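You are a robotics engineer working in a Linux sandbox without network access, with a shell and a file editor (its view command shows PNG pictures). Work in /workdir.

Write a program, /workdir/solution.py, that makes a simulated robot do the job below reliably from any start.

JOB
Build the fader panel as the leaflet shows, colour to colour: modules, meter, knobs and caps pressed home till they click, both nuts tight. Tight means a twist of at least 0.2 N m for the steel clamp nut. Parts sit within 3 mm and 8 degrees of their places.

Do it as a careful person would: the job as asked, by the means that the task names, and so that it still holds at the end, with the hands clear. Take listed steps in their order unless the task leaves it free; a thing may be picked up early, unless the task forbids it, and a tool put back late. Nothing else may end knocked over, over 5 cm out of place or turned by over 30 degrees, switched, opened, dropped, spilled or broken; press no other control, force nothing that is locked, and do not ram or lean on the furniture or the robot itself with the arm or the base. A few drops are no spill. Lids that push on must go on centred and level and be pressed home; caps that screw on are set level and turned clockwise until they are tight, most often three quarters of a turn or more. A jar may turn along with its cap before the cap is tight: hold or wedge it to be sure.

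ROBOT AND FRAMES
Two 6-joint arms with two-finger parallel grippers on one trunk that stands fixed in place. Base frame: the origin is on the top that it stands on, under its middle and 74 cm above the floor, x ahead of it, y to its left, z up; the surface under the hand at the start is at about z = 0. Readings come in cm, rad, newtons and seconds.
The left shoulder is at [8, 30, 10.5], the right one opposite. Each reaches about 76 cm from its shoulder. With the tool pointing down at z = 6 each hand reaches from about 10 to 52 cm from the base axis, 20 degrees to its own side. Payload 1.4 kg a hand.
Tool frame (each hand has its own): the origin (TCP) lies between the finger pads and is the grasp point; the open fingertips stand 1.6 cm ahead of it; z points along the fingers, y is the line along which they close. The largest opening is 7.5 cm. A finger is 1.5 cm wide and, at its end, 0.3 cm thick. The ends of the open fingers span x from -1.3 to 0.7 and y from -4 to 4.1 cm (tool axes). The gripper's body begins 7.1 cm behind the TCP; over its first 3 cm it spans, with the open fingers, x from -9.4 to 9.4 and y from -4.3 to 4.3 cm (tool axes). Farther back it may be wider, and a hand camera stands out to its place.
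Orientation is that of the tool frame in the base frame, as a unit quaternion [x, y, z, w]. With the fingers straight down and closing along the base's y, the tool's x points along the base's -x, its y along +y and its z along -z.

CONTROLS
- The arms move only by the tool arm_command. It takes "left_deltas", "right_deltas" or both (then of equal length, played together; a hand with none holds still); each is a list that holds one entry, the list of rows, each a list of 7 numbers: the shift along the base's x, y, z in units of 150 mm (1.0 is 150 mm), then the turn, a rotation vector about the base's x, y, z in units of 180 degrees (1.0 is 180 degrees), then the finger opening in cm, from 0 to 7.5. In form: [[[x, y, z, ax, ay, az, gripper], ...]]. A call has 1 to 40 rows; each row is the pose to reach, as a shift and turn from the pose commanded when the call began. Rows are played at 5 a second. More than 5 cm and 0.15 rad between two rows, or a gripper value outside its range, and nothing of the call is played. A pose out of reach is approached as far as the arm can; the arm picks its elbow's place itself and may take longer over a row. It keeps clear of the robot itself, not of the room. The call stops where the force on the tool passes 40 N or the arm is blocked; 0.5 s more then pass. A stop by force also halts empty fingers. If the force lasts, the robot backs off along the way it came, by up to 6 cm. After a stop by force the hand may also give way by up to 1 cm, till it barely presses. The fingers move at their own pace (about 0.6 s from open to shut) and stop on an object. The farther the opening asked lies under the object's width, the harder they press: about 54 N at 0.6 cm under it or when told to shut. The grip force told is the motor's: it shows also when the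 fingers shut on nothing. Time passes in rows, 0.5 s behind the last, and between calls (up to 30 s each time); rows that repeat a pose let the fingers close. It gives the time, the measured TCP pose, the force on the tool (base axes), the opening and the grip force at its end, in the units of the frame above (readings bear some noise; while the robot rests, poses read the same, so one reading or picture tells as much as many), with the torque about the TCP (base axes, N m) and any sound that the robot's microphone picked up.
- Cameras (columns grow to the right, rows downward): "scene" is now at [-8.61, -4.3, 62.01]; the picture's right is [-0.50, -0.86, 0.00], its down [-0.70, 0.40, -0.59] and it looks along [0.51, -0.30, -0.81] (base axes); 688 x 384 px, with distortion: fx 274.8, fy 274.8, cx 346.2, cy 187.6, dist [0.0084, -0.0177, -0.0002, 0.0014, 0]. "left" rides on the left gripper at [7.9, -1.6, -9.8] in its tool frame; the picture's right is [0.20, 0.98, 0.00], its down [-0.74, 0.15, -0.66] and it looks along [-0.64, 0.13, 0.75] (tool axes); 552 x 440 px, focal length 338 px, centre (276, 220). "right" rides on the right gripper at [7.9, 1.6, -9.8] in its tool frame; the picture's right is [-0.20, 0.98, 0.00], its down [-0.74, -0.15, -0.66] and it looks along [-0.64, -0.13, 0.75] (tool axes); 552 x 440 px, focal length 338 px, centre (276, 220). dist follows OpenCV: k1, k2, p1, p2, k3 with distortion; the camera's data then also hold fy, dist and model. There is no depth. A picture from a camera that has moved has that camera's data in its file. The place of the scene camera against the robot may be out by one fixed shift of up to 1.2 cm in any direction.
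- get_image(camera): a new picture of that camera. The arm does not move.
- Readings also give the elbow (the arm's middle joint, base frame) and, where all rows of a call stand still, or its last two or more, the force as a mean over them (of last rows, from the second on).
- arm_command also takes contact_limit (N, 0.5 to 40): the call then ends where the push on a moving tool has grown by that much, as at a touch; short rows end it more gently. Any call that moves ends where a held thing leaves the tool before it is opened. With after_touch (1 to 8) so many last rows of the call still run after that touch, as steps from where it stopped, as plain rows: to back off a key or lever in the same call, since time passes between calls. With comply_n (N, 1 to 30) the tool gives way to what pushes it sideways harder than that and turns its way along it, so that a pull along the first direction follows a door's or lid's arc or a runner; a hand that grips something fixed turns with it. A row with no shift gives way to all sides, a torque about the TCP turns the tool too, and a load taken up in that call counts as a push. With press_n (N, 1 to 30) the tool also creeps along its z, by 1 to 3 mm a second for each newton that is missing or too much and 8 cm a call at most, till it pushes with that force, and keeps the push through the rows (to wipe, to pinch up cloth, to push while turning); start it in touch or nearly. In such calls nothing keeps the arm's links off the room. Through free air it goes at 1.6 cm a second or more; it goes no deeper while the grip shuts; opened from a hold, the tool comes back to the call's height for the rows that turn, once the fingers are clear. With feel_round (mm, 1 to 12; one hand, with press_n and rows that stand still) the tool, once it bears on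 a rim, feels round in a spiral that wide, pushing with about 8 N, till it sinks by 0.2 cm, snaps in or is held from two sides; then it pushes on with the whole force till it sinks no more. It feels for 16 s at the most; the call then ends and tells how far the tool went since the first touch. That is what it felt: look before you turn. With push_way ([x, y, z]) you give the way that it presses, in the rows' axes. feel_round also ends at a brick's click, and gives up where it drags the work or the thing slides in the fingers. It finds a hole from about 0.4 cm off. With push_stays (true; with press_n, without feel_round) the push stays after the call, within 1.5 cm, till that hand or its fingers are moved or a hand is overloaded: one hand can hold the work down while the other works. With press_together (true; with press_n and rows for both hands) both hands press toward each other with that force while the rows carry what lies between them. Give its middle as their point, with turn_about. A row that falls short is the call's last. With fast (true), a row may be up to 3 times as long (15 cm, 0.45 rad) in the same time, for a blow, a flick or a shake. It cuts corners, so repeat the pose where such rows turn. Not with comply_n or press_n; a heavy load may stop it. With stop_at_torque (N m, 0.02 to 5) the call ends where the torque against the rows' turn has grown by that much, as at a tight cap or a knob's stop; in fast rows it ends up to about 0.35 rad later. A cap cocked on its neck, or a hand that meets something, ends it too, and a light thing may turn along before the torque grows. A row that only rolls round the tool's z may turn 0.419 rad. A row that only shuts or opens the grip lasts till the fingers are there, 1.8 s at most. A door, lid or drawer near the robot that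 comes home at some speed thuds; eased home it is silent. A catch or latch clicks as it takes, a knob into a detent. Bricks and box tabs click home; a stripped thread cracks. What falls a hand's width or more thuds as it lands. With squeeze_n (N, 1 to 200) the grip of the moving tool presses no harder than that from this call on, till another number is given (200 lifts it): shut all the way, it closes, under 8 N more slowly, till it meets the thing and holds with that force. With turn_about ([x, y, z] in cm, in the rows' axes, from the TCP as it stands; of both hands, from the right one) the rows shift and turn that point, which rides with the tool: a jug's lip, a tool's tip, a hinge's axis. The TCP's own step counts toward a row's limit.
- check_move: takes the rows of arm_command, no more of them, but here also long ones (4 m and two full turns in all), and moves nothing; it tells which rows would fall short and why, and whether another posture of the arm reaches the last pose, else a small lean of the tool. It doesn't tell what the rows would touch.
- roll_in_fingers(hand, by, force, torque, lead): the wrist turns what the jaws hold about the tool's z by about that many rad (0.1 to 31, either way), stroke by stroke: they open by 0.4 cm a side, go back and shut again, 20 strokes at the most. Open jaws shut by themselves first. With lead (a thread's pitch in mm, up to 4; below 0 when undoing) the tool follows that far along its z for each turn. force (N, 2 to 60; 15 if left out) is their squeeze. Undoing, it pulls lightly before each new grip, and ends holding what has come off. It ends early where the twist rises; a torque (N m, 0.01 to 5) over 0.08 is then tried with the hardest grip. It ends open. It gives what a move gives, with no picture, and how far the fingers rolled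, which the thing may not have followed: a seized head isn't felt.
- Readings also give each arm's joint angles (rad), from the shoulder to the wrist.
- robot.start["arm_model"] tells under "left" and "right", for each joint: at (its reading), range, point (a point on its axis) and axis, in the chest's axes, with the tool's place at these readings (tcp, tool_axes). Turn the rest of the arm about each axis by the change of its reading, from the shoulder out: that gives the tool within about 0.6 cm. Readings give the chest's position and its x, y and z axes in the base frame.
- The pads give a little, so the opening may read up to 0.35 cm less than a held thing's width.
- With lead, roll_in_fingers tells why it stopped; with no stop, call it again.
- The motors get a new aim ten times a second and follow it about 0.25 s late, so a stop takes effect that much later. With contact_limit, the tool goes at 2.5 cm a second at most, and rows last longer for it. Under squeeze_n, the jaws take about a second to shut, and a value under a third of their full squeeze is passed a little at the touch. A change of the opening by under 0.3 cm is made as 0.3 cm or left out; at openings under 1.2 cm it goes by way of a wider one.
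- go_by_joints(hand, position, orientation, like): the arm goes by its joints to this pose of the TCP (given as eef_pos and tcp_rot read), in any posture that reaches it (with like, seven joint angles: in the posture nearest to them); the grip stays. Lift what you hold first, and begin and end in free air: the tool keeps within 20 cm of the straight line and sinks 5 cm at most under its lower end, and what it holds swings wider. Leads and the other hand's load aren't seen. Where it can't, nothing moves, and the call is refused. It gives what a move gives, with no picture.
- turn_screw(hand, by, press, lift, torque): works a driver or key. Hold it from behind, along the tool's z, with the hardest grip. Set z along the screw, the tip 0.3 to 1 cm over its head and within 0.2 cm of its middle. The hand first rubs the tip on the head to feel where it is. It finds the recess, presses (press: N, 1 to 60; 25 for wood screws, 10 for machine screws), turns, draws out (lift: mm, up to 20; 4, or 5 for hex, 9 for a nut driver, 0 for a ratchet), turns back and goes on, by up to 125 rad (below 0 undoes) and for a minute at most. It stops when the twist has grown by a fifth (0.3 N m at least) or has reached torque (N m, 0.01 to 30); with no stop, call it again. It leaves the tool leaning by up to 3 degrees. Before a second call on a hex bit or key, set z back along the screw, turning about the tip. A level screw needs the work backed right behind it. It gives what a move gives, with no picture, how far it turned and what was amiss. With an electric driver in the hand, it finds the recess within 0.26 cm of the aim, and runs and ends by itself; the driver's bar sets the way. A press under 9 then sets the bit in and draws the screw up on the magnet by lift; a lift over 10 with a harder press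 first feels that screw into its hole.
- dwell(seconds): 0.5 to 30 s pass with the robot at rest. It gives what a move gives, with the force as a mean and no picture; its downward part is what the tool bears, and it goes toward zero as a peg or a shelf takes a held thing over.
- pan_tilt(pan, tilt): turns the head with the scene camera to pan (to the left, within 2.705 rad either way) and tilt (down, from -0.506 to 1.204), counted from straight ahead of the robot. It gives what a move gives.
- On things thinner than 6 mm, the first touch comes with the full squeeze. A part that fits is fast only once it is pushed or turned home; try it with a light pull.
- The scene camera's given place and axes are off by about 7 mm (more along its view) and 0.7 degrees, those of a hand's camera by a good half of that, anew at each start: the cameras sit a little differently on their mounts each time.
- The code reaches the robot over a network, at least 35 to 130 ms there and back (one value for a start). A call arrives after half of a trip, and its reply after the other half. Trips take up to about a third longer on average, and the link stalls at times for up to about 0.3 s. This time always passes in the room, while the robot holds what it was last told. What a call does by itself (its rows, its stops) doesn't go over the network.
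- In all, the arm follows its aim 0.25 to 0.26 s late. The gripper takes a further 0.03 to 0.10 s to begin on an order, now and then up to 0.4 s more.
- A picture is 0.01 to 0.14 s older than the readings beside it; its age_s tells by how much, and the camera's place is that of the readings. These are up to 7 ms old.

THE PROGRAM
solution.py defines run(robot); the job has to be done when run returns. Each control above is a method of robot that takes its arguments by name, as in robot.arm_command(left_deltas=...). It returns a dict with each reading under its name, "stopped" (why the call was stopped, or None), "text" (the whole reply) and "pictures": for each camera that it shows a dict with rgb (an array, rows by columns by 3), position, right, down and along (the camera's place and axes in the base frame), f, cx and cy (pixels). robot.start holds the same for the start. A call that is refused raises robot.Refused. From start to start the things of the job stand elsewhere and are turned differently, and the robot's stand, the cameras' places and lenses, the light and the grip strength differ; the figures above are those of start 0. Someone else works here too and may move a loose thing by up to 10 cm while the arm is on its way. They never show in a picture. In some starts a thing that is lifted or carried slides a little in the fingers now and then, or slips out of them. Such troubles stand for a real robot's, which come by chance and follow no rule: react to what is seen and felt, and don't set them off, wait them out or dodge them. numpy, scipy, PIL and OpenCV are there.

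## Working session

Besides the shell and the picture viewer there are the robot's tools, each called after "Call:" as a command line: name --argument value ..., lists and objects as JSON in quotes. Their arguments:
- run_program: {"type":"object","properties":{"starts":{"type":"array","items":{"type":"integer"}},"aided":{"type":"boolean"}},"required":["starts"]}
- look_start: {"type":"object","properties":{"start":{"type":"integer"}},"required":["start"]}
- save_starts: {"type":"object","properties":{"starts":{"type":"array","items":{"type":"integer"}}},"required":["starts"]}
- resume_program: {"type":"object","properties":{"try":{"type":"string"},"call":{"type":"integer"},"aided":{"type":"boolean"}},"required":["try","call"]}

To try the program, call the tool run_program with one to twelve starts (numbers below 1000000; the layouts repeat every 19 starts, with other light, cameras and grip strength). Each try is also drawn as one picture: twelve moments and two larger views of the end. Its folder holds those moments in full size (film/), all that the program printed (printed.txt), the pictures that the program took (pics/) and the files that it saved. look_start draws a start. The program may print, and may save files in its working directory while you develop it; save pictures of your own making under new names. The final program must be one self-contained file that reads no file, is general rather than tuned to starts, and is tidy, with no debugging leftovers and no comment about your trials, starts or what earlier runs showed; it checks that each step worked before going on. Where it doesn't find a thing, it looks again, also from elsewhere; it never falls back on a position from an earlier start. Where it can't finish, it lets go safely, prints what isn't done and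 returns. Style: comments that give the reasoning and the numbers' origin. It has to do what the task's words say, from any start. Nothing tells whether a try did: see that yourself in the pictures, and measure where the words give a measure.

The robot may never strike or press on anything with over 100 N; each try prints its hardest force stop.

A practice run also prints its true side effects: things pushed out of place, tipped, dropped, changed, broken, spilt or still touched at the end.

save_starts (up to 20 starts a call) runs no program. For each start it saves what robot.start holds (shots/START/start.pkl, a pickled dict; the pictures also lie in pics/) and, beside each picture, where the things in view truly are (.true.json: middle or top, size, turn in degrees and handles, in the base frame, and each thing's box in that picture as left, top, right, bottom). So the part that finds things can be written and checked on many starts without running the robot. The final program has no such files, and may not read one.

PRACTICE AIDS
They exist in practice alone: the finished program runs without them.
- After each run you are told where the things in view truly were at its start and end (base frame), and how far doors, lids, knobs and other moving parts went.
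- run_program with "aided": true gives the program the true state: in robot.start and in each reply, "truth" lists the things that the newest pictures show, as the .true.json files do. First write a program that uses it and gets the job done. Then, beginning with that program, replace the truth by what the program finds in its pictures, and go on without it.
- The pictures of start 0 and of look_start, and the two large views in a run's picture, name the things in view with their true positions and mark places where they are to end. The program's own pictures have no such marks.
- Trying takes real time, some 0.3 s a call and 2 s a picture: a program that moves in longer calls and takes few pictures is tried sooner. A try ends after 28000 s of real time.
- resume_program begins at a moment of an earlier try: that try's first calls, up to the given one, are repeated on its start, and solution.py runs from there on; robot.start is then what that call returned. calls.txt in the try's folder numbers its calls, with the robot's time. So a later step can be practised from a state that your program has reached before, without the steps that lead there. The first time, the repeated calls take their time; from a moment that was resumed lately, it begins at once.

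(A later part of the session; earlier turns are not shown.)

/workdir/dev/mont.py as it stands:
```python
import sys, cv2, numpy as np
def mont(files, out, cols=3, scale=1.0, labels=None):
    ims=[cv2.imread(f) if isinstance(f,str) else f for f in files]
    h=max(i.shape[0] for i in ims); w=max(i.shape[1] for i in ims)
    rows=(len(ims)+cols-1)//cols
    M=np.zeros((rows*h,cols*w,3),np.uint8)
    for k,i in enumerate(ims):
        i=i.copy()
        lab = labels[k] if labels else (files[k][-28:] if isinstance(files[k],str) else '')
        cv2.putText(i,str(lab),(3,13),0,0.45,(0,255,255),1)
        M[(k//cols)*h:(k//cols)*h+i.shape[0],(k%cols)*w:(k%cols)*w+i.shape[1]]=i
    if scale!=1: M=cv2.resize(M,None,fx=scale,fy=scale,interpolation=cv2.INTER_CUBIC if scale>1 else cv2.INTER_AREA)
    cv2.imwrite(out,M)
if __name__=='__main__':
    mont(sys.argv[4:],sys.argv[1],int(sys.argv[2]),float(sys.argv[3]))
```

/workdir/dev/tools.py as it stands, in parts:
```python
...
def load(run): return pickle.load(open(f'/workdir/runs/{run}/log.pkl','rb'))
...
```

View /workdir/view/a.png

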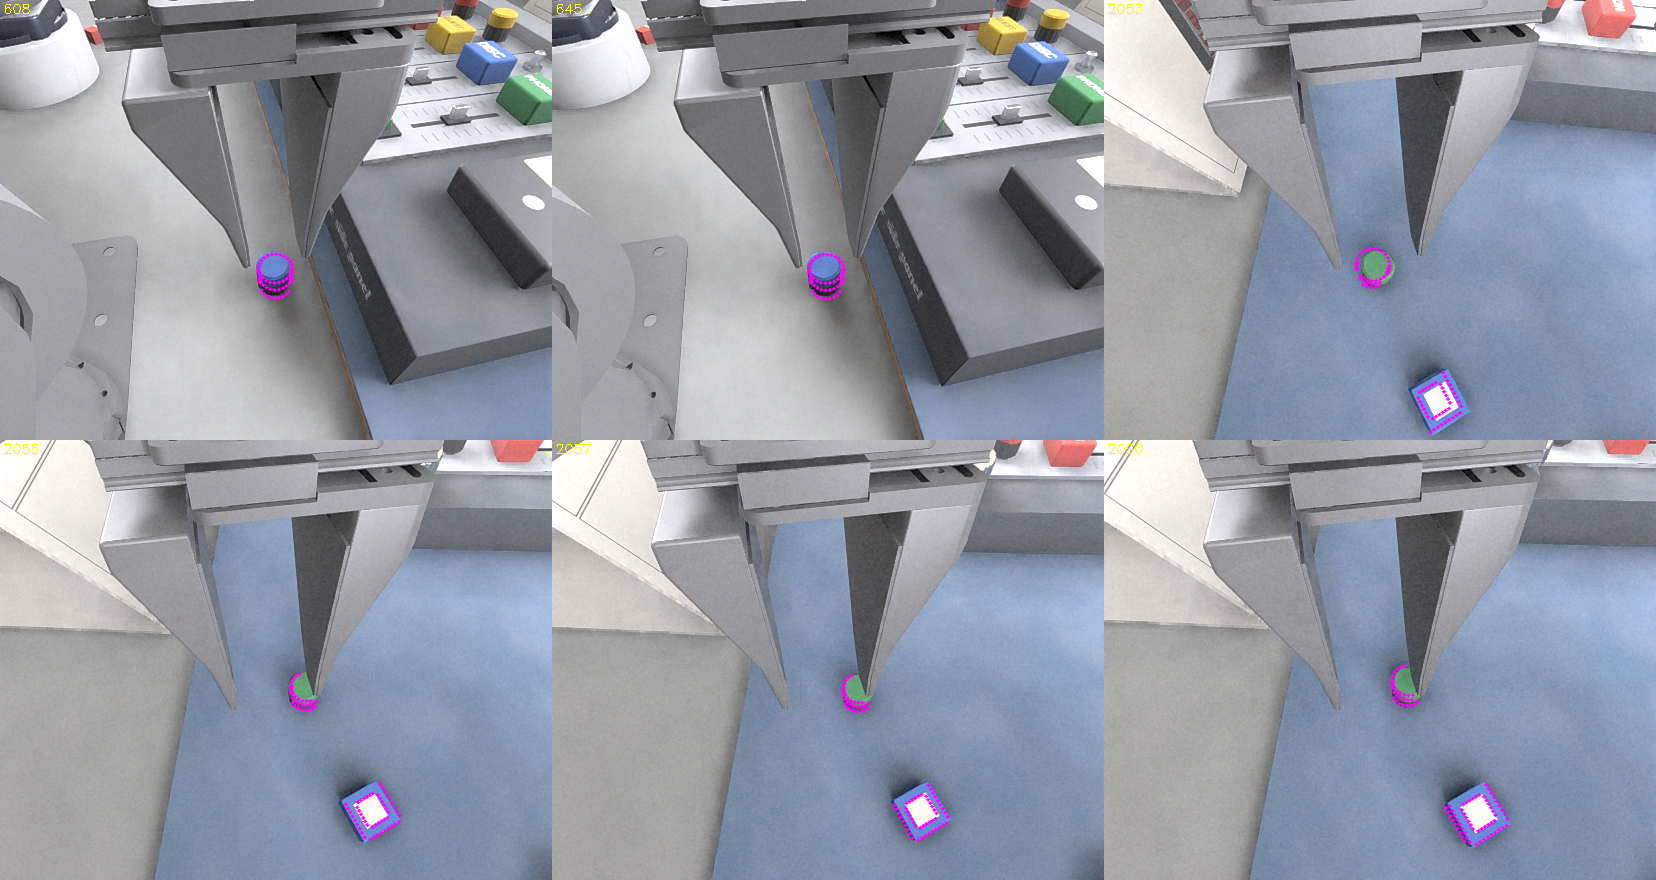

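```bash
cd /workdir; awk '$1>=820 && $1<=850' runs/029_start3/dev.txt | cut -c1-200 | head -30; echo; awk '$1>=908 && $1<=1050' runs/029_start3/dev.txt | cut -c1-170 | grep -v "   look" | head -40; echo;  awk '$1>=838 && $1<=860' runs/029_start8/dev.txt | cut -c1-170 | head -20; awk '$1>=1044 && $1<=1075' runs/029_start8/dev.txt | cut -c1-170 | head -30
```

```text
820 921s    look left 0.89 729 0.3 [ 0.   -0.05  0.06] [-0.03 -0.17 -0.05] load 0.92 [ 0.   -0.02  1.43] [-0.05 -0.39  0.08]
820 921s  ## dip keycap [ 0.06  0.02 -0.42] -0.41 [1.06 0.64 1.41] [-1.3  4.   1. ] 0.0
821 922s    ! arm_command None ['heard: snap']
821 922s   press 13 [-0.1 -2.8 15.8]
823 923s    look left 0.9 705 0.5 [0.13 0.05 0.05] [ 0.12 -0.08  0.17] load 0.91 [ 0.   -0.01  1.44] [ 0.04 -0.14  0.17]
823 923s  ## home keycap left [ 0.03  0.01 -0.01] -0.01 [-0.18  0.23  0.94] cam [-0.   -0.03 -0.01] 0.0
827 926s    look left 0.88 900 2.9 [0.17 0.08 0.03] [ 0.08 -0.11  0.18]
827 926s  confirm red keycap 0.98 55 [ 0.02  0.02 -0.02] [ 0.13 -0.12  0.76]
827 926s ===== yellow keycap cpu 58
827 926s  plan yellow keycap [ 49.62 -63.29   1.55] 43 0.32 False ('right', False, 9.3, 27, 2.5999999999999996)
830 936s    look right free 0.0 0
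830 936s  plan yellow keycap [ 49.71 -63.59   1.49] 44 0.27 False ('right', False, 9.7, 34, 2.5999999999999996)
832 941s    look right free 0.0 0
832 941s  plan yellow keycap [ 49.99 -63.26   1.27] 43 0.28 True ('right', False, 9.0, 28, 3.0)
834 947s    look right free 0.0 0
834 947s  plan yellow keycap [ 49.99 -63.26   1.27] 43 0.28 True ('right', False, 8.9, 28, 3.0)
836 950s    look right free 0.0 0
836 950s  plan yellow keycap [ 49.99 -63.26   1.27] 43 0.28 True ('right', False, 8.9, 28, 3.0)
838 952s    look right free 0.0 0
838 952s  plan yellow keycap [ 49.99 -63.26   1.27] 43 0.28 True ('right', False, 8.9, 28, 3.0)
840 955s    look right free 0.0 0
840 955s  plan yellow keycap [ 49.99 -63.26   1.27] 43 0.28 True ('right', False, 8.9, 28, 3.0)
842 958s    look right free 0.0 0
842 958s  plan yellow keycap [ 49.58 -63.18   1.47] 43 0.21 False ('right', False, 9.3, 28, 2.5999999999999996)
844 962s    look right free 0.0 0
844 962s TROUBLE no sure way to take the yellow keycap
844 962s  plan yellow keycap [ 50.34 -63.16   1.24] 41 0.35 False ('right', False, 9.4, 31, 3.5)
846 966s    look right free 0.0 0
846 966s  plan yellow keycap [ 49.51 -62.92   1.54] 136 0.29 False ('right', False, 22.0, 29, 3.5)
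848 971s    look right free 0.0 0

908 1084s TROUBLE no sure way to take the yellow keycap
908 1084s ===== blue keycap cpu 88
908 1084s  plan blue keycap [44.14 -1.93  1.58] 0 0.11 True ('right', True, 0.7, 0, 3.5)
910 1091s  plan blue keycap [44.14 -1.93  1.58] 0 0.11 True ('right', True, 0.5, 0, 3.5)
912 1094s  plan blue keycap [43.98 -1.61  1.64] 0 0.18 True ('right', True, 0.6, 0, 3.5)
915 1097s  at pick [-0.   -0.03 -0.05] [2.6 2.  0.6]
916 1098s  gripped 1.86 1.9
920 1103s   aim 6.8 0.94 [-0.36 -0.06] [-0.98  3.88  0.39]
925 1107s   aim 2.4 0.28 [ 0.08 -0.08] [-0.68  2.34  1.57]
930 1110s   aim 2.1 0.37 [ 0.1  -0.02] [-0.76  2.33  0.89]
935 1114s   aim 2.4 0.58 [-0.13 -0.02] [-0.85  2.97  0.23]
940 1118s   aim 0.8 0.86 [-0.02  0.02] [-0.75  2.84 -0.65]
942 1119s  ## dip keycap [-0.04  0.02 -0.39] -0.35 [-1.15  4.33 -0.7 ] [-1.5 -0.5  2.1] 0.0
943 1120s    ! arm_command None ['heard: snap']
943 1120s   press 13 [ 0.5  0.8 16.7]
945 1121s  ## home keycap right [-0.01  0.02  0.03] 0.04 [-0.45  0.3  -0.49] cam [ 0.02  0.01 -0.04] 0.0
949 1124s  confirm blue keycap 0.94 65 [-0.01  0.02  0.04] [ 0.06 -0.22 -0.3 ]
949 1124s ===== green keycap cpu 91
950 1124s  plan green keycap [ 7.04 -8.65  0.52] 0 0.09 True ('right', True, 0.9, 0, 3.5)
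953 1128s  plan green keycap [ 7.08 -8.78  0.62] 0 0.08 True ('right', True, 0.7, 0, 3.5)
956 1131s  at pick [-0.01  0.04  0.  ] [ 0.7  0.6 -0.4]
957 1132s  gripped 1.86 1.9
961 1139s   aim 8.2 1.23 [-0.45 -0.02] [ 1.02  4.92 -0.21]
966 1142s   aim 1.0 0.87 [-0.   -0.05] [0.22 3.75 0.53]
968 1144s  ## dip keycap [-0.02 -0.01 -0.45] -0.41 [0.77 5.43 0.5 ] [-2.4  0.9  2. ] 0.03
969 1144s    ! arm_command None ['heard: snap']
969 1144s   press 13 [ 0.8  2.4 13.8]
971 1145s  ## home keycap right [ 0.03  0.01 -0.  ] 0.01 [0.51 0.77 0.59] cam [ 0.02 -0.01 -0.01] 0.03
975 1149s  confirm green keycap 0.88 65 [0.02 0.02 0.04] [-0.44  0.25 -0.08]
975 1149s ===== yellow keycap cpu 92
975 1149s  plan yellow keycap [ 49.59 -63.25   1.52] 136 0.27 False ('right', False, 22.3, 30, 3.5)
977 1153s  inspect [ 49.95 -63.63   1.5 ]
979 1157s  inspect [ 49.95 -63.63   1.5 ]
981 1160s  plan yellow keycap [ 50.66 -63.24   1.19] 36 0.35 False None
983 1164s  plan yellow keycap [ 49.81 -63.98   1.26] 136 0.3 False ('right', False, 23.2, 31, 3.0)
985 1169s  plan yellow keycap [ 50.44 -63.13   1.23] 139 0.37 False ('right', False, 22.8, 35, 3.5)
987 1174s  plan yellow keycap [ 49.98 -63.87   1.26] 42 0.28 False ('right', False, 9.7, 34, 3.0)
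989 1178s  plan yellow keycap [ 49.75 -63.64   1.27] 43 0.3 False ('right', False, 9.1, 29, 3.0)
991 1183s  plan yellow keycap [ 50.28 -63.34   1.21] 39 0.29 True ('right', False, 9.1, 30, 3.5)
993 1187s  plan yellow keycap [ 49.52 -63.63   1.5 ] 136 0.4 False ('right', False, 22.6, 37, 3.0)

838 974s  plan red knob [ 15.75 -43.58   0.8 ] 90 0.27 False ('right', False, 21.7, 12, 2.36)
841 984s    look right free 0.0 0
844 984s  plan red knob [ 16.01 -43.79   0.96] 90 0.29 False ('right', False, 20.7, 12, 2.76)
846 992s    look right free 0.0 0
846 992s  plan red knob [ 15.95 -43.61   0.86] 90 0.29 True ('right', False, 21.6, 6, 2.36)
848 996s    look right free 0.0 0
848 996s  plan red knob [ 15.95 -43.61   0.86] 90 0.29 True ('right', False, 21.5, 6, 2.36)
850 998s    look right free 0.0 0
850 998s  plan red knob [ 15.95 -43.61   0.86] 90 0.29 True ('right', False, 21.5, 6, 2.36)
852 1002s    look right free 0.0 0
852 1002s  plan red knob [ 15.95 -43.61   0.86] 90 0.29 True ('right', False, 21.5, 12, 2.36)
854 1004s    look right free 0.0 0
854 1004s  plan red knob [ 15.95 -43.61   0.86] 90 0.29 True ('right', False, 21.5, 12, 2.36)
856 1008s    look right free 0.0 0
856 1008s  plan red knob [ 15.95 -43.61   0.86] 90 0.29 True ('right', False, 21.5, 12, 2.36)
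858 1010s    look right free 0.0 0
858 1010s TROUBLE no sure way to take the red knob
858 1010s  plan red knob [ 15.95 -43.61   0.86] 90 0.29 True ('right', False, 21.5, 12, 2.36)
860 1013s    look right free 0.0 0
860 1013s  plan red knob [ 15.95 -43.61   0.86] 90 0.29 True ('right', False, 21.5, 12, 2.36)
1048 1162s  plan blue knob [ 14.84 -41.25   0.67] 0 0.11 True ('right', True, 1.2, 0, 2.3)
1050 1165s    look right free 0.0 0
1062 1165s  plan blue knob [ 14.84 -41.25   0.67] 0 0.11 True ('right', True, 1.2, 0, 2.3)
1064 1169s    look right free 0.0 0
1064 1169s TROUBLE no sure way to take the blue knob
```

```bash
cd /workdir; python dev/v.py 029_start3 830,832,834,844,977,983 0 1 3 o; cp view/a.png view/b.png; python dev/v.py 029_start8 844,846,848,852,1050,1064 0 1 3 o; python - <<'E'
import json,glob
for f in sorted(glob.glob('/workdir/shots/3/pics/*.true.json')):
    for t in json.load(open(f)) if isinstance(json.load(open(f)),list) else json.load(open(f)).get('things',[]):
        if 'key' in t.get('name',''): print(f[-22:],t)
E
```

```text
ics/000_left.true.json {'name': 'red square keycap', 'centre': [48.5, -0.2, 1.6], 'size': [1.9, 1.9, 1.1], 'yaw': -8.0, 'tilt': 0, 'foot_top_z': [1.0, 2.1]}
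ics/000_left.true.json {'name': 'blue square keycap', 'centre': [44.5, -1.1, 1.6], 'size': [1.9, 1.9, 1.1], 'yaw': 35.0, 'tilt': 0, 'foot_top_z': [1.0, 2.1]}
ics/000_left.true.json {'name': 'green square keycap', 'centre': [7.8, -8.6, 0.6], 'size': [1.9, 1.9, 1.1], 'yaw': 148.0, 'tilt': 0, 'foot_top_z': [0.0, 1.1]}
cs/000_right.true.json {'name': 'red square keycap', 'centre': [48.5, -0.2, 1.6], 'size': [1.9, 1.9, 1.1], 'yaw': -8.0, 'tilt': 0, 'foot_top_z': [1.0, 2.1]}
cs/000_right.true.json {'name': 'blue square keycap', 'centre': [44.5, -1.1, 1.6], 'size': [1.9, 1.9, 1.1], 'yaw': 35.0, 'tilt': 0, 'foot_top_z': [1.0, 2.1]}
cs/000_right.true.json {'name': 'green square keycap', 'centre': [7.8, -8.6, 0.6], 'size': [1.9, 1.9, 1.1], 'yaw': 148.0, 'tilt': 0, 'foot_top_z': [0.0, 1.1]}
cs/000_scene.true.json {'name': 'red square keycap', 'centre': [48.5, -0.2, 1.6], 'size': [1.9, 1.9, 1.1], 'yaw': -8.0, 'tilt': 0, 'foot_top_z': [1.0, 2.1], 'box': [255, 113, 263, 123]}
cs/000_scene.true.json {'name': 'blue square keycap', 'centre': [44.5, -1.1, 1.6], 'size': [1.9, 1.9, 1.1], 'yaw': 35.0, 'tilt': 0, 'foot_top_z': [1.0, 2.1], 'box': [260, 124, 272, 135]}
cs/000_scene.true.json {'name': 'green square keycap', 'centre': [7.8, -8.6, 0.6], 'size': [1.9, 1.9, 1.1], 'yaw': 148.0, 'tilt': 0, 'foot_top_z': [0.0, 1.1], 'box': [342, 254, 353, 266]}Traceback (most recent call last):
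  File "/workdir/dev/v.py", line 27, in <module>
    l=L.get(n); p=picture(run,n,l); im=p.rgb[...,::-1]; im=np.clip((im/max(120,np.percentile(im,99)))**.7*255,0,255).astype(np.uint8)
                  ~~~~~~~^^^^^^^^^
  File "/workdir/dev/v.py", line 19, in picture
    f=files(run)[n]; d=json.load(open(f[:-4]+'.json')); d['rgb']=cv2.imread(f)[...,::-1]
      ~~~~~~~~~~^^^
KeyError: 844
```

View /workdir/view/b.png

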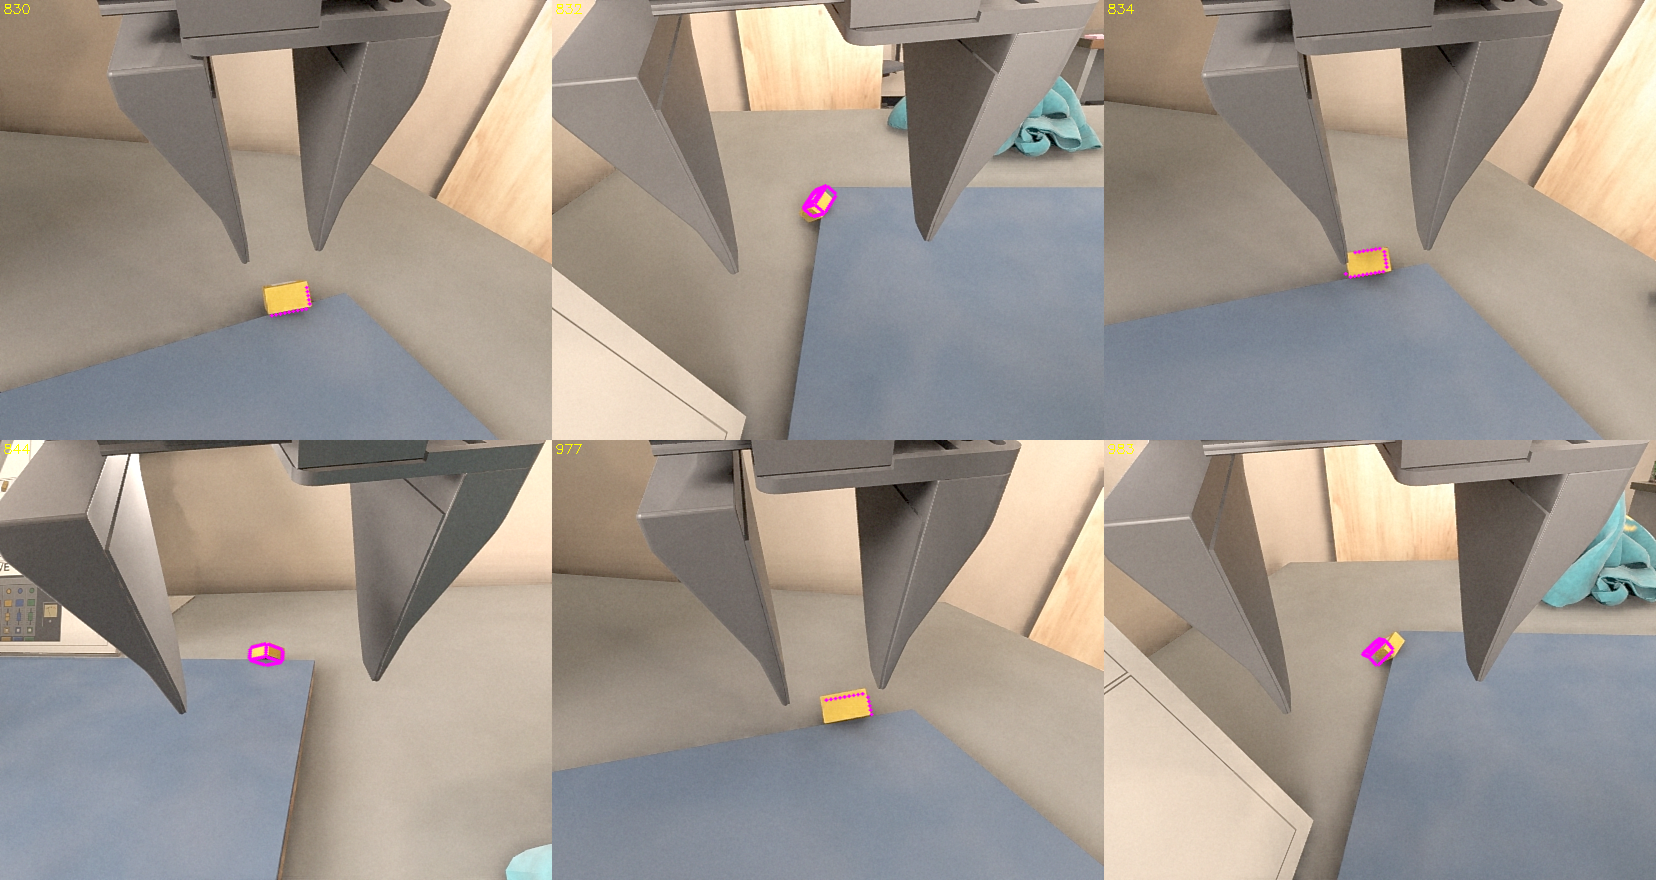

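View /workdir/view/a.png

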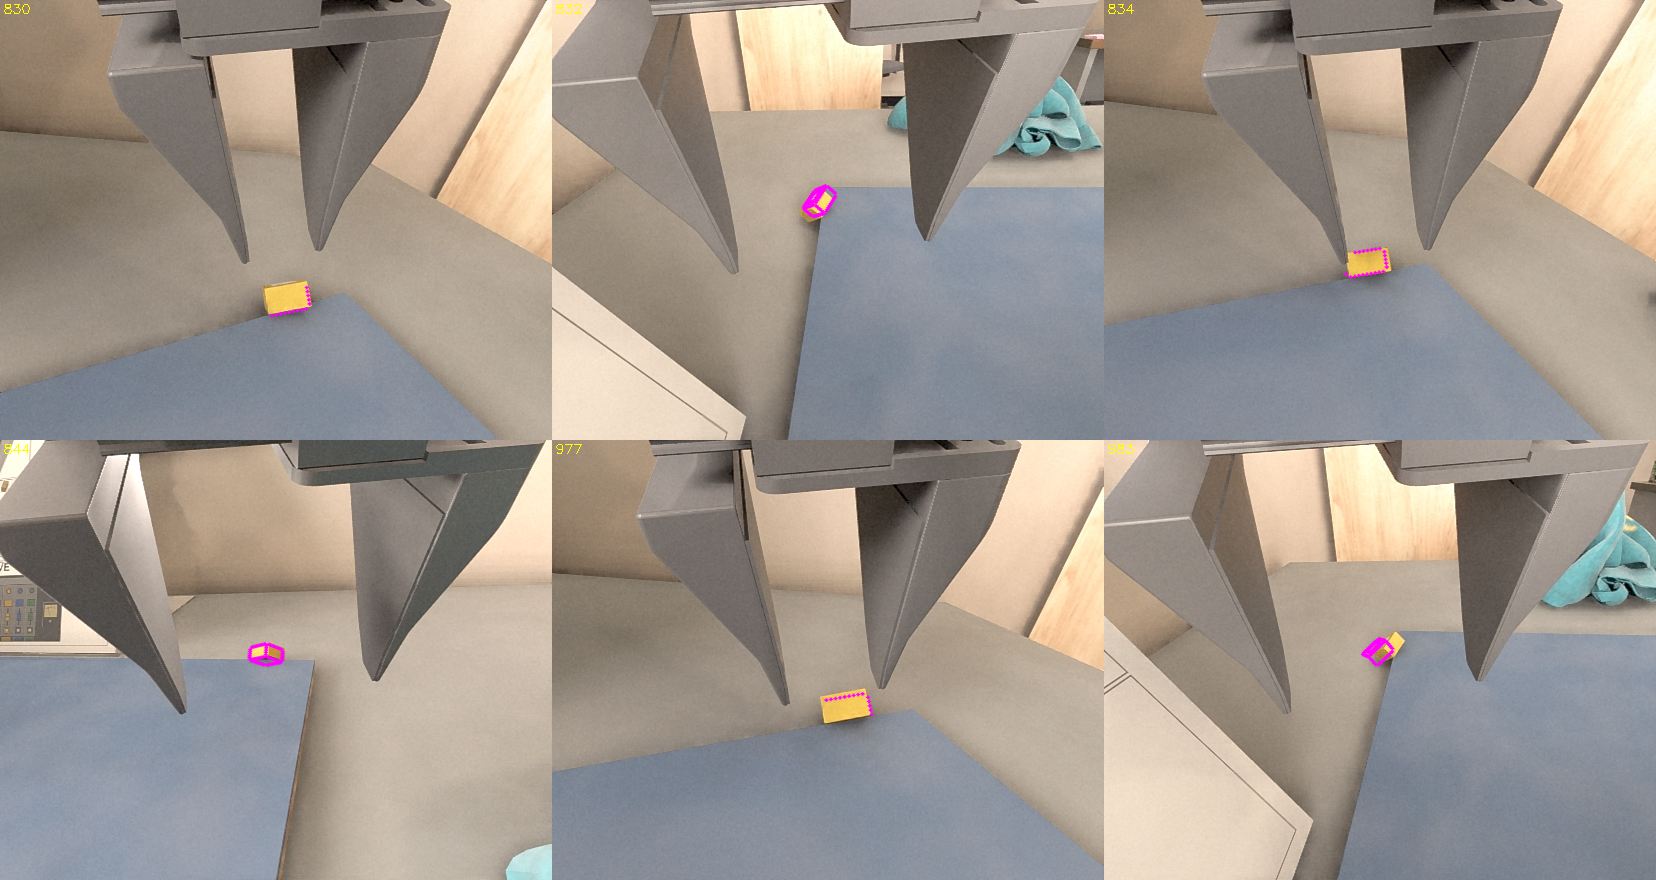

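```bash
cd /workdir; cat src/b_vision.py
```

```text
from a_geometry import *

# ---------------------------------------------------------------------------
# Edge models, and fitting them to a picture.
# ---------------------------------------------------------------------------

# Across an edge, towards a face of such a colour, this mix of R, G and B grows.
# The mix for blue is nought for the duller blue of the mat.
KEYS = {None: (0, 0, 0), "light": (1, 1, 1), "dark": (-1, -1, -1),
        "red": (1, -0.6, -0.4), "yellow": (0.6, 0.4, -1), "green": (-0.6, 1, -0.4),
        "blue": (-0.2, -1, 0.9)}


class Solid:
    """A convex body, which hides what is behind it and is in the fingers' way."""

    def __init__(self, corners, planes=None):
        self.corners = np.asarray(corners, float)
        if planes is None:
            planes = np.unique(ConvexHull(self.corners).equations.round(5), axis=0)
        self.planes = planes

    def moved(self, T):
        return Solid(apply(T, self.corners), self.planes @ inverse(T))

    def clearance(self, points):
        """A lower bound of the points' distance from the body; below 0 inside it."""
        return (points @ self.planes[:, :3].T + self.planes[:, 3]).max(axis=-1)


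def box_solid(low, high):
    planes = np.c_[np.r_[np.eye(3), -np.eye(3)], np.r_[-np.asarray(high, float), low]]
    return Solid(list(itertools.product(*zip(low, high))), planes)


class Shape:
    """Points along the edges of a rigid thing, its solids, and its paint: (corners, colour).

    Each point has its edge's direction, the normals of the two faces that meet
    there, a radius (a rounded edge is seen that far out from the point), the way
    into the first face, and colour keys for when the edge is an outline or a crease.
    """

    FIELDS = ("point", "along", "face1", "face2", "inward", "radius", "outline_key",
              "crease_key", "weight")
    VECTORS = ("along", "face1", "face2", "inward")

    def __init__(self, step=0.4):
        self.step = step
        self.solids, self.paint = [], []
        for name in self.FIELDS:
            setattr(self, name, np.zeros(0 if name in ("radius", "weight") else (0, 3)))

    def add(self, point, along, face1, face2, inward, radius=0.0, outline=None, crease=None,
            weight=1.0):
        n = len(point)
        # The points of one edge share their errors, so a long edge counts less per point.
        values = (point, along, face1, face2, inward, radius, KEYS[outline], KEYS[crease],
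                  weight / np.sqrt(n))
        for name, value in zip(self.FIELDS, values):
            old = getattr(self, name)
            setattr(self, name, np.concatenate([old, np.broadcast_to(value, (n,) + old.shape[1:])]))

    def line(self, a, b, face1, face2, inward=None, **style):
        a, b = np.asarray(a, float), np.asarray(b, float)
        n = max(2, int(np.linalg.norm(b - a) / self.step + 0.437))
        share = (np.arange(n) + 1.0) / (n + 1)
        inward = -np.asarray(face2, float) if inward is None else inward
        self.add(a + share[:, None] * (b - a), unit(b - a), face1, face2, inward, **style)

    def rectangle(self, x0, x1, y0, y1, z):
        """The sides of a level rectangle, each with its outward normal."""
        return [((x0, y0, z), (x0, y1, z), -EX), ((x1, y0, z), (x1, y1, z), EX),
                ((x0, y0, z), (x1, y0, z), -EY), ((x0, y1, z), (x1, y1, z), EY)]

    def box(self, x0, x1, y0, y1, z0, z1, colour=None, crease=None, round_by=0.0, edges="tsb",
            weight=1.0):
        """A block; edges tells which count: top, sides (the upright ones), bottom."""
        self.solids.append(box_solid((x0, y0, z0), (x1, y1, z1)))
        self.paint.append((self.solids[-1].corners, colour))
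        r = round_by
        x0, x1, y0, y1 = x0 + r, x1 - r, y0 + r, y1 - r
        style = dict(radius=r, outline=colour, weight=weight)
        for letter, z, up in (("t", z1 - r, EZ), ("b", z0 + r, -EZ)):
            if letter in edges:
                for a, b, out in self.rectangle(x0, x1, y0, y1, z):
                    self.line(a, b, up, out, crease=crease if letter == "t" else None, **style)
        if "s" in edges:
            for (x, nx), (y, ny) in itertools.product(((x0, -EX), (x1, EX)), ((y0, -EY), (y1, EY))):
                self.line((x, y, z0 + r), (x, y, z1 - r), nx, ny, **style)

    def patch(self, x0, x1, y0, y1, z, colour, up=EZ, weight=1.0):
        """A rectangle printed on a level face."""
        self.paint.append((np.array(list(itertools.product((x0, x1), (y0, y1), (z,)))), colour))
        for a, b, out in self.rectangle(x0, x1, y0, y1, z):
            self.line(a, b, up, up, inward=-out, crease=colour, weight=weight)

    def pocket(self, x0, x1, y0, y1, z):
        """The rim of a recess, whose walls are darker than the face round it."""
        for a, b, out in self.rectangle(x0, x1, y0, y1, z):
            self.line(a, b, EZ, -out, outline="light", crease="light")

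    def round_points(self, x, y, z, radius):
        n = max(12, 4 * int(2 * np.pi * radius / self.step / 4 + 0.437))
        angle = np.arange(n) * 2 * np.pi / n
        out = np.c_[np.cos(angle), np.sin(angle), np.zeros(n)]
        return (x, y, z) + radius * out, np.cross(EZ, out), out

    def ring(self, x, y, z, radius, up=EZ, weight=1.0, **style):
        """The rim of a round end."""
        point, along, out = self.round_points(x, y, z, radius)
        self.add(point, along, up, out, -out, weight=2 * weight, **style)

    def disc(self, x, y, z, radius, colour, up=EZ, weight=1.0):
        """A round mark or hole on a level face."""
        point, along, out = self.round_points(x, y, z, radius)
        self.add(point, along, up, up, -out, crease=colour, weight=2 * weight)

    def shaft(self, x, y, z0, z1, radius, colour=None, weight=1.0):
        """The side of a cylinder, which is seen as two outlines."""
        for side in (1, -1):
            self.line((x, y, z0), (x, y, z1), np.zeros(3), np.zeros(3), radius=side * radius,
                      outline=colour, weight=weight)
        angle = np.arange(12) * np.pi / 6
        self.solids.append(Solid([(x + radius * np.cos(a), y + radius * np.sin(a), z)
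                                  for a in angle for z in (z0, z1)]))
        self.paint.append((self.solids[-1].corners, colour))

    def moved(self, T):
        out = Shape(self.step)
        for name in self.FIELDS:
            value = getattr(self, name)
            setattr(out, name, value @ T[:3, :3].T if name in self.VECTORS else value)
        out.point = apply(T, self.point)
        out.solids = [solid.moved(T) for solid in self.solids]
        out.paint = [(apply(T, corners), colour) for corners, colour in self.paint]
        return out

    @classmethod
    def joined(cls, shapes):
        out = cls()
        for name in cls.FIELDS:
            setattr(out, name, np.concatenate([getattr(s, name) for s in shapes]))
        out.solids = [solid for s in shapes for solid in s.solids]
        out.paint = [coat for s in shapes for coat in s.paint]
        return out


def hidden(points, solids, grow):
    """Which points (camera frame) lie behind one of the solids, each grown by grow."""
    if not solids or not len(points):
        return np.zeros(len(points), bool)
    planes = np.concatenate([s.planes for s in solids]).astype(np.float32)
    first = np.cumsum([0] + [len(s.planes) for s in solids[:-1]])
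    rate = planes[:, :3] @ points.T.astype(np.float32)
    rate[np.abs(rate) < 1e-6] = 1e-6
    share = (grow - planes[:, 3:]) / rate
    enter = np.maximum.reduceat(np.where(rate < 0, share, 0), first)
    leave = np.minimum.reduceat(np.where(rate > 0, share, 1), first)
    return (enter < leave).any(axis=0)


class Picture:
    """An image with its lens. blockers are solids in the camera's frame, such as the fingers."""

    def __init__(self, data, name="scene"):
        self.name, self.rgb = name, np.asarray(data["rgb"], np.uint8)
        self.height, self.width = self.rgb.shape[:2]
        self.focal = np.array([data["f"], data.get("fy", data["f"])], float)
        self.centre = np.array([data["cx"], data["cy"]]) - 0.5
        self.dist = np.asarray(data["dist"], float) if "dist" in data else None
        axes = np.c_[data["right"], data["down"], data["along"]]
        self.given = pose(data["position"], Rotation.from_matrix(axes).as_matrix())
        self.camera = self.given
        self.blockers = []
        grey = self.soft.mean(axis=2)
        self.grain = max(0.15, 1.5 * float(np.median(np.abs(np.diff(grey, axis=1)))))

    @property
    @functools.lru_cache(maxsize=3)
    def soft(self):
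        return cv2.GaussianBlur(self.rgb.astype(np.float32), (0, 0), 0.7)

    @property
    @functools.lru_cache(maxsize=1)
    def edge_field(self):
        """Strength and direction of the edges, as the cosine and sine of twice their normal's angle."""
        dx, dy = (cv2.Sobel(self.soft, cv2.CV_32F, *order, scale=0.25) for order in ((1, 0), (0, 1)))
        xx, xy, yy = (dx * dx).sum(2), (dx * dy).sum(2), (dy * dy).sum(2)
        clear = 4 * (2.5 * self.grain + 0.025 * self.soft.mean(axis=2)) ** 2
        return cv2.GaussianBlur(np.dstack([xx - yy, 2 * xy]) / (xx + yy + clear)[..., None], (0, 0), 1.3)

    def project(self, points):
        xy = points[..., :2] / np.maximum(points[..., 2:], 0.5)
        if self.dist is not None:
            k1, k2, p1, p2, k3 = self.dist
            x, y = xy[..., 0], xy[..., 1]
            r2 = np.minimum(x * x + y * y, 3.0)
            bulge = 1 + r2 * (k1 + r2 * (k2 + r2 * k3))
            xy = np.stack([x * bulge + 2 * p1 * x * y + p2 * (r2 + 2 * x * x),
                           y * bulge + p1 * (r2 + 2 * y * y) + 2 * p2 * x * y], axis=-1)
        return xy * self.focal + self.centre

    def pixel(self, points):
        """Where points of the base frame appear."""
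        return self.project(apply(inverse(self.camera), points))

    def on_level(self, pixel, z):
        """The points at height z (base frame) that pixels show."""
        xy = (np.asarray(pixel, float) - self.centre) / self.focal
        if self.dist is not None:
            xy = cv2.undistortPoints(xy.reshape(-1, 1, 2), np.eye(3), self.dist).reshape(xy.shape)
        ray = xy @ self.camera[:3, :2].T + self.camera[:3, 2]
        return self.camera[:3, 3] + ray * (np.asarray(z)[..., None] - self.camera[2, 3]) / np.minimum(ray[..., 2:], -1e-3)

    def inside(self, uv, border=3):
        return ((uv >= border) & (uv <= (self.width - 1 - border, self.height - 1 - border))).all(-1)

    def shows(self, points, solids=(), grow=0.1):
        """Which points (base frame) are in view, hidden neither by blockers nor by these solids."""
        back = inverse(self.camera)
        local = apply(back, points)
        seen = (local[:, 2] > 2) & self.inside(self.project(local))
        seen[seen] = ~hidden(local[seen], self.blockers + [s.moved(back) for s in solids], grow)
        return seen

    def sample(self, uv, image=None):
        """Colours, or the values of another image, at an array (n, m, 2) of places."""
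        image = self.soft if image is None else image
        return cv2.remap(image, uv.astype(np.float32), None, cv2.INTER_LINEAR,
                         borderMode=cv2.BORDER_REPLICATE)


class Edges:
    """The edge points of a shape that a picture shows when the shape is at T (camera frame)."""

    def __init__(self, picture, shape, T, blockers=(), anywhere=False):
        R = T[:3, :3].T
        point, along = apply(T, shape.point), shape.along @ R
        face1, face2, inward = shape.face1 @ R, shape.face2 @ R, shape.inward @ R
        sight = unit(point)
        seen1, seen2 = -(face1 * sight).sum(1), -(face2 * sight).sum(1)
        across = unit(np.cross(along, sight))
        curved = ~shape.face1.any(axis=1)
        outline = curved | (seen1 * seen2 < 0)
        away = np.where(curved, np.sign(shape.radius), np.sign(((face1 + face2) * across).sum(1)))
        point = point + across * (away * np.abs(shape.radius) * outline)[:, None]
        inward = np.where(outline[:, None], -across * away[:, None], inward)
        # A face seen edge-on brings two edges too close together to tell apart.
        keep = curved | (np.maximum(seen1, seen2) > 0.15)
        keep &= outline | ((shape.radius == 0) & (np.minimum(seen1, seen2) > 0.12))
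        keep &= (point[:, 2] > 2) & (np.abs((along * sight).sum(1)) < 0.97)
        if not anywhere:
            keep &= picture.inside(picture.project(point))
        index = np.flatnonzero(keep)
        near = point[index] - 0.05 * sight[index]
        covered = hidden(near, [s.moved(T) for s in shape.solids], -0.02)
        covered |= hidden(near - 0.25 * sight[index], list(blockers), 0.08)
        covered |= hidden(point[index], picture.blockers, 0.09)
        self.index = index = index[~covered]
        self.point, self.weight, self.outline = point[index], shape.weight[index], outline[index]
        self.uv = picture.project(self.point)
        self.tangent = unit(picture.project(self.point + 0.01 * along[index]) - self.uv)
        normal = self.tangent[:, ::-1] * (1, -1)
        into = picture.project(self.point + 0.01 * inward[index]) - self.uv
        self.normal = normal * np.where((normal * into).sum(1) < 0, -1, 1)[:, None]
        self.key = unit(np.where(self.outline[:, None], shape.outline_key[index],
                                 shape.crease_key[index]))
        # How far each point moves across its edge, in pixels, for a small motion of the shape.
        depth = self.point[:, 2:]
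        scaled = self.normal * picture.focal
        pull = np.c_[scaled, -(scaled * self.point[:, :2] / depth).sum(1)] / depth
        self.motion = np.c_[pull, np.cross(self.point, pull)]

    def __len__(self):
        return len(self.index)

    def profiles(self, picture, reach):
        """Edge strength (0 to 1) and raw contrast at half-pixel steps across each edge."""
        steps = np.arange(-2 * reach - 1, 2 * reach + 2) * 0.5
        places = self.uv[:, None] + steps[None, :, None] * self.normal[:, None]
        colour = sum(picture.sample(places + k * self.tangent[:, None]) for k in (-1.5, 0, 1.5)) / 3
        change = colour[:, 2:] - colour[:, :-2]
        contrast = np.linalg.norm(change, axis=2)
        keyed = np.einsum("nsc,nc->ns", change, self.key)
        contrast[(keyed < 0.1 * contrast) & self.key.any(axis=1)[:, None]] = 0
        contrast[~picture.inside(places[:, 1:-1], 1)] = 0
        # What counts as a clear edge scales with the grain and with the brightness there.
        clear = 2.5 * picture.grain + 0.025 * colour[:, 1:-1].mean(axis=2)
        return steps[1:-1], contrast ** 2 / (contrast ** 2 + 2 * clear ** 2), contrast

    def match(self, picture, doubt):
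        """Offset of the likeliest edge from each point, and its strength."""
        doubt = np.broadcast_to(doubt, len(self))
        steps, strength, contrast = self.profiles(picture, int(min(12, 2 + 2.5 * doubt.max())))
        peak = np.zeros_like(contrast, bool)
        peak[:, 1:-1] = (contrast[:, 1:-1] > contrast[:, :-2]) & (contrast[:, 1:-1] >= contrast[:, 2:])
        merit = peak * strength * contrast ** 0.5 * np.exp(-0.5 * (steps / doubt[:, None]) ** 2)
        best = np.clip(merit.argmax(axis=1), 1, len(steps) - 2)
        row = np.arange(len(self))
        a, b, c = (contrast[row, best + k] for k in (-1, 0, 1))
        offset = steps[best] + np.clip(0.25 * (c - a) / np.maximum(2 * b - a - c, 1e-6), -0.25, 0.25)
        return offset, strength[row, best] * peak[row, best]


def root(covariance):
    values, vectors = np.linalg.eigh(covariance)
    return vectors * np.sqrt(np.maximum(values, 1e-14))


class Fit:
    """A shape's pose T in the camera's frame, from its edges and a prior (T0, covariance).

    support is the share of the visible edge points that found an edge where the fit
    puts them, count their number; information tells what the picture alone fixes.
    """

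    NOISE = 0.35  # px: error of one whole edge

    def __init__(self, picture, shape, T0, covariance, blockers=(), start=None, search=True):
        self.T, self.covariance = T0 if start is None else start, covariance
        self.support, self.count, self.information = 0.0, 0, np.zeros((6, 6))
        S = root(covariance)
        z = np.zeros(6) if start is None else np.linalg.solve(S, six_of(start @ inverse(T0)))
        doubts = (1.5, 1.0, 0.8, 0.8) if search else (2.5, 1.5, 1.0, 0.8, 0.8)
        for round_ in range(2 * search + len(doubts)):
            edges = Edges(picture, shape, self.T, blockers)
            if len(edges) < 6:
                return
            J = edges.motion @ S
            if round_ < 2 * search:
                step = self.search(picture, edges, J, z, 1.0 if round_ == 0 else 0.4)
            else:
                doubt = doubts[round_ - 2 * search]
                offset, strength = edges.match(picture, doubt)
                step = np.zeros(6)
                for _ in range(4):
                    miss = (offset - J @ step) / (0.7 * doubt)
                    w = edges.weight * strength / (1 + miss ** 2) ** 2 / self.NOISE ** 2
                    H = J.T @ (w[:, None] * J) + np.eye(6)
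                    step = np.linalg.solve(H, J.T @ (w * offset) - z)
            z = z + step
            self.T = small_pose(S @ step) @ self.T
        self.covariance = S @ np.linalg.solve(H, S.T)
        self.information = edges.motion.T @ (w[:, None] * edges.motion)
        self.strain = float(np.linalg.norm(z))
        self.edges, self.found = edges, strength * (np.abs(offset - J @ step) < 1.0)
        self.count = len(edges)
        self.support = float(np.average(self.found, weights=edges.weight))

    @staticmethod
    def search(picture, edges, J, z, width):
        """The step that puts most points on edges: a random search that narrows down."""
        pick = np.unique(np.linspace(0, len(edges) - 1, 400).astype(int))
        size = width * np.linalg.norm(J, axis=1)
        reach = int(np.clip(3 * np.percentile(size, 80) + 2, 3, 45))
        strength = edges.profiles(picture, reach)[1][pick]
        J, weight, row = J[pick], edges.weight[pick] * len(edges) / len(pick), np.arange(len(pick))
        random = np.random.default_rng(0)
        best, steps = np.zeros((1, 6)), random.normal(size=(1500, 6)) * width
        # Directions in which the points move much are narrowed first.
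        gain, axes = np.linalg.eigh(J.T @ J / len(J))
        for blur in np.geomspace(max(0.8, reach / 7), 0.6, 5):
            table = cv2.GaussianBlur(strength, (2 * int(5 * blur) + 1, 1), 2 * blur, sigmaY=0.1,
                                     borderType=cv2.BORDER_CONSTANT) * np.sqrt(max(1, blur))
            steps = np.r_[best, steps]
            at = np.clip(np.rint(2 * (steps @ J.T + reach)).astype(int), 0, 4 * reach)
            score = table[row, at] @ weight - 0.25 * ((steps + z) ** 2).sum(1)
            best = steps[np.argsort(-score)[:12]]
            jitter = np.minimum(0.5 * width, 0.6 * blur / np.sqrt(gain + 1e-9))
            steps = np.repeat(best, 50, axis=0) + (random.normal(size=(600, 6)) * jitter) @ axes.T
        return best[0]


def best_fit(picture, shape, T0, covariance, blockers=(), tries=6, enough=0.7):
    """Fit() from several starts, for a prior so wide that it may lock on the wrong edges."""
    random, S = np.random.default_rng(1), root(covariance)
    best = Fit(picture, shape, T0, covariance, blockers)
    for _ in range(tries - 1):
        if best.support >= enough:
            break
        fit = Fit(picture, shape, T0, covariance, blockers, start=small_pose(S @ random.normal(size=6)) @ T0)
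        best = max(best, fit, key=lambda f: f.support * min(f.count, 60))
    return best
```

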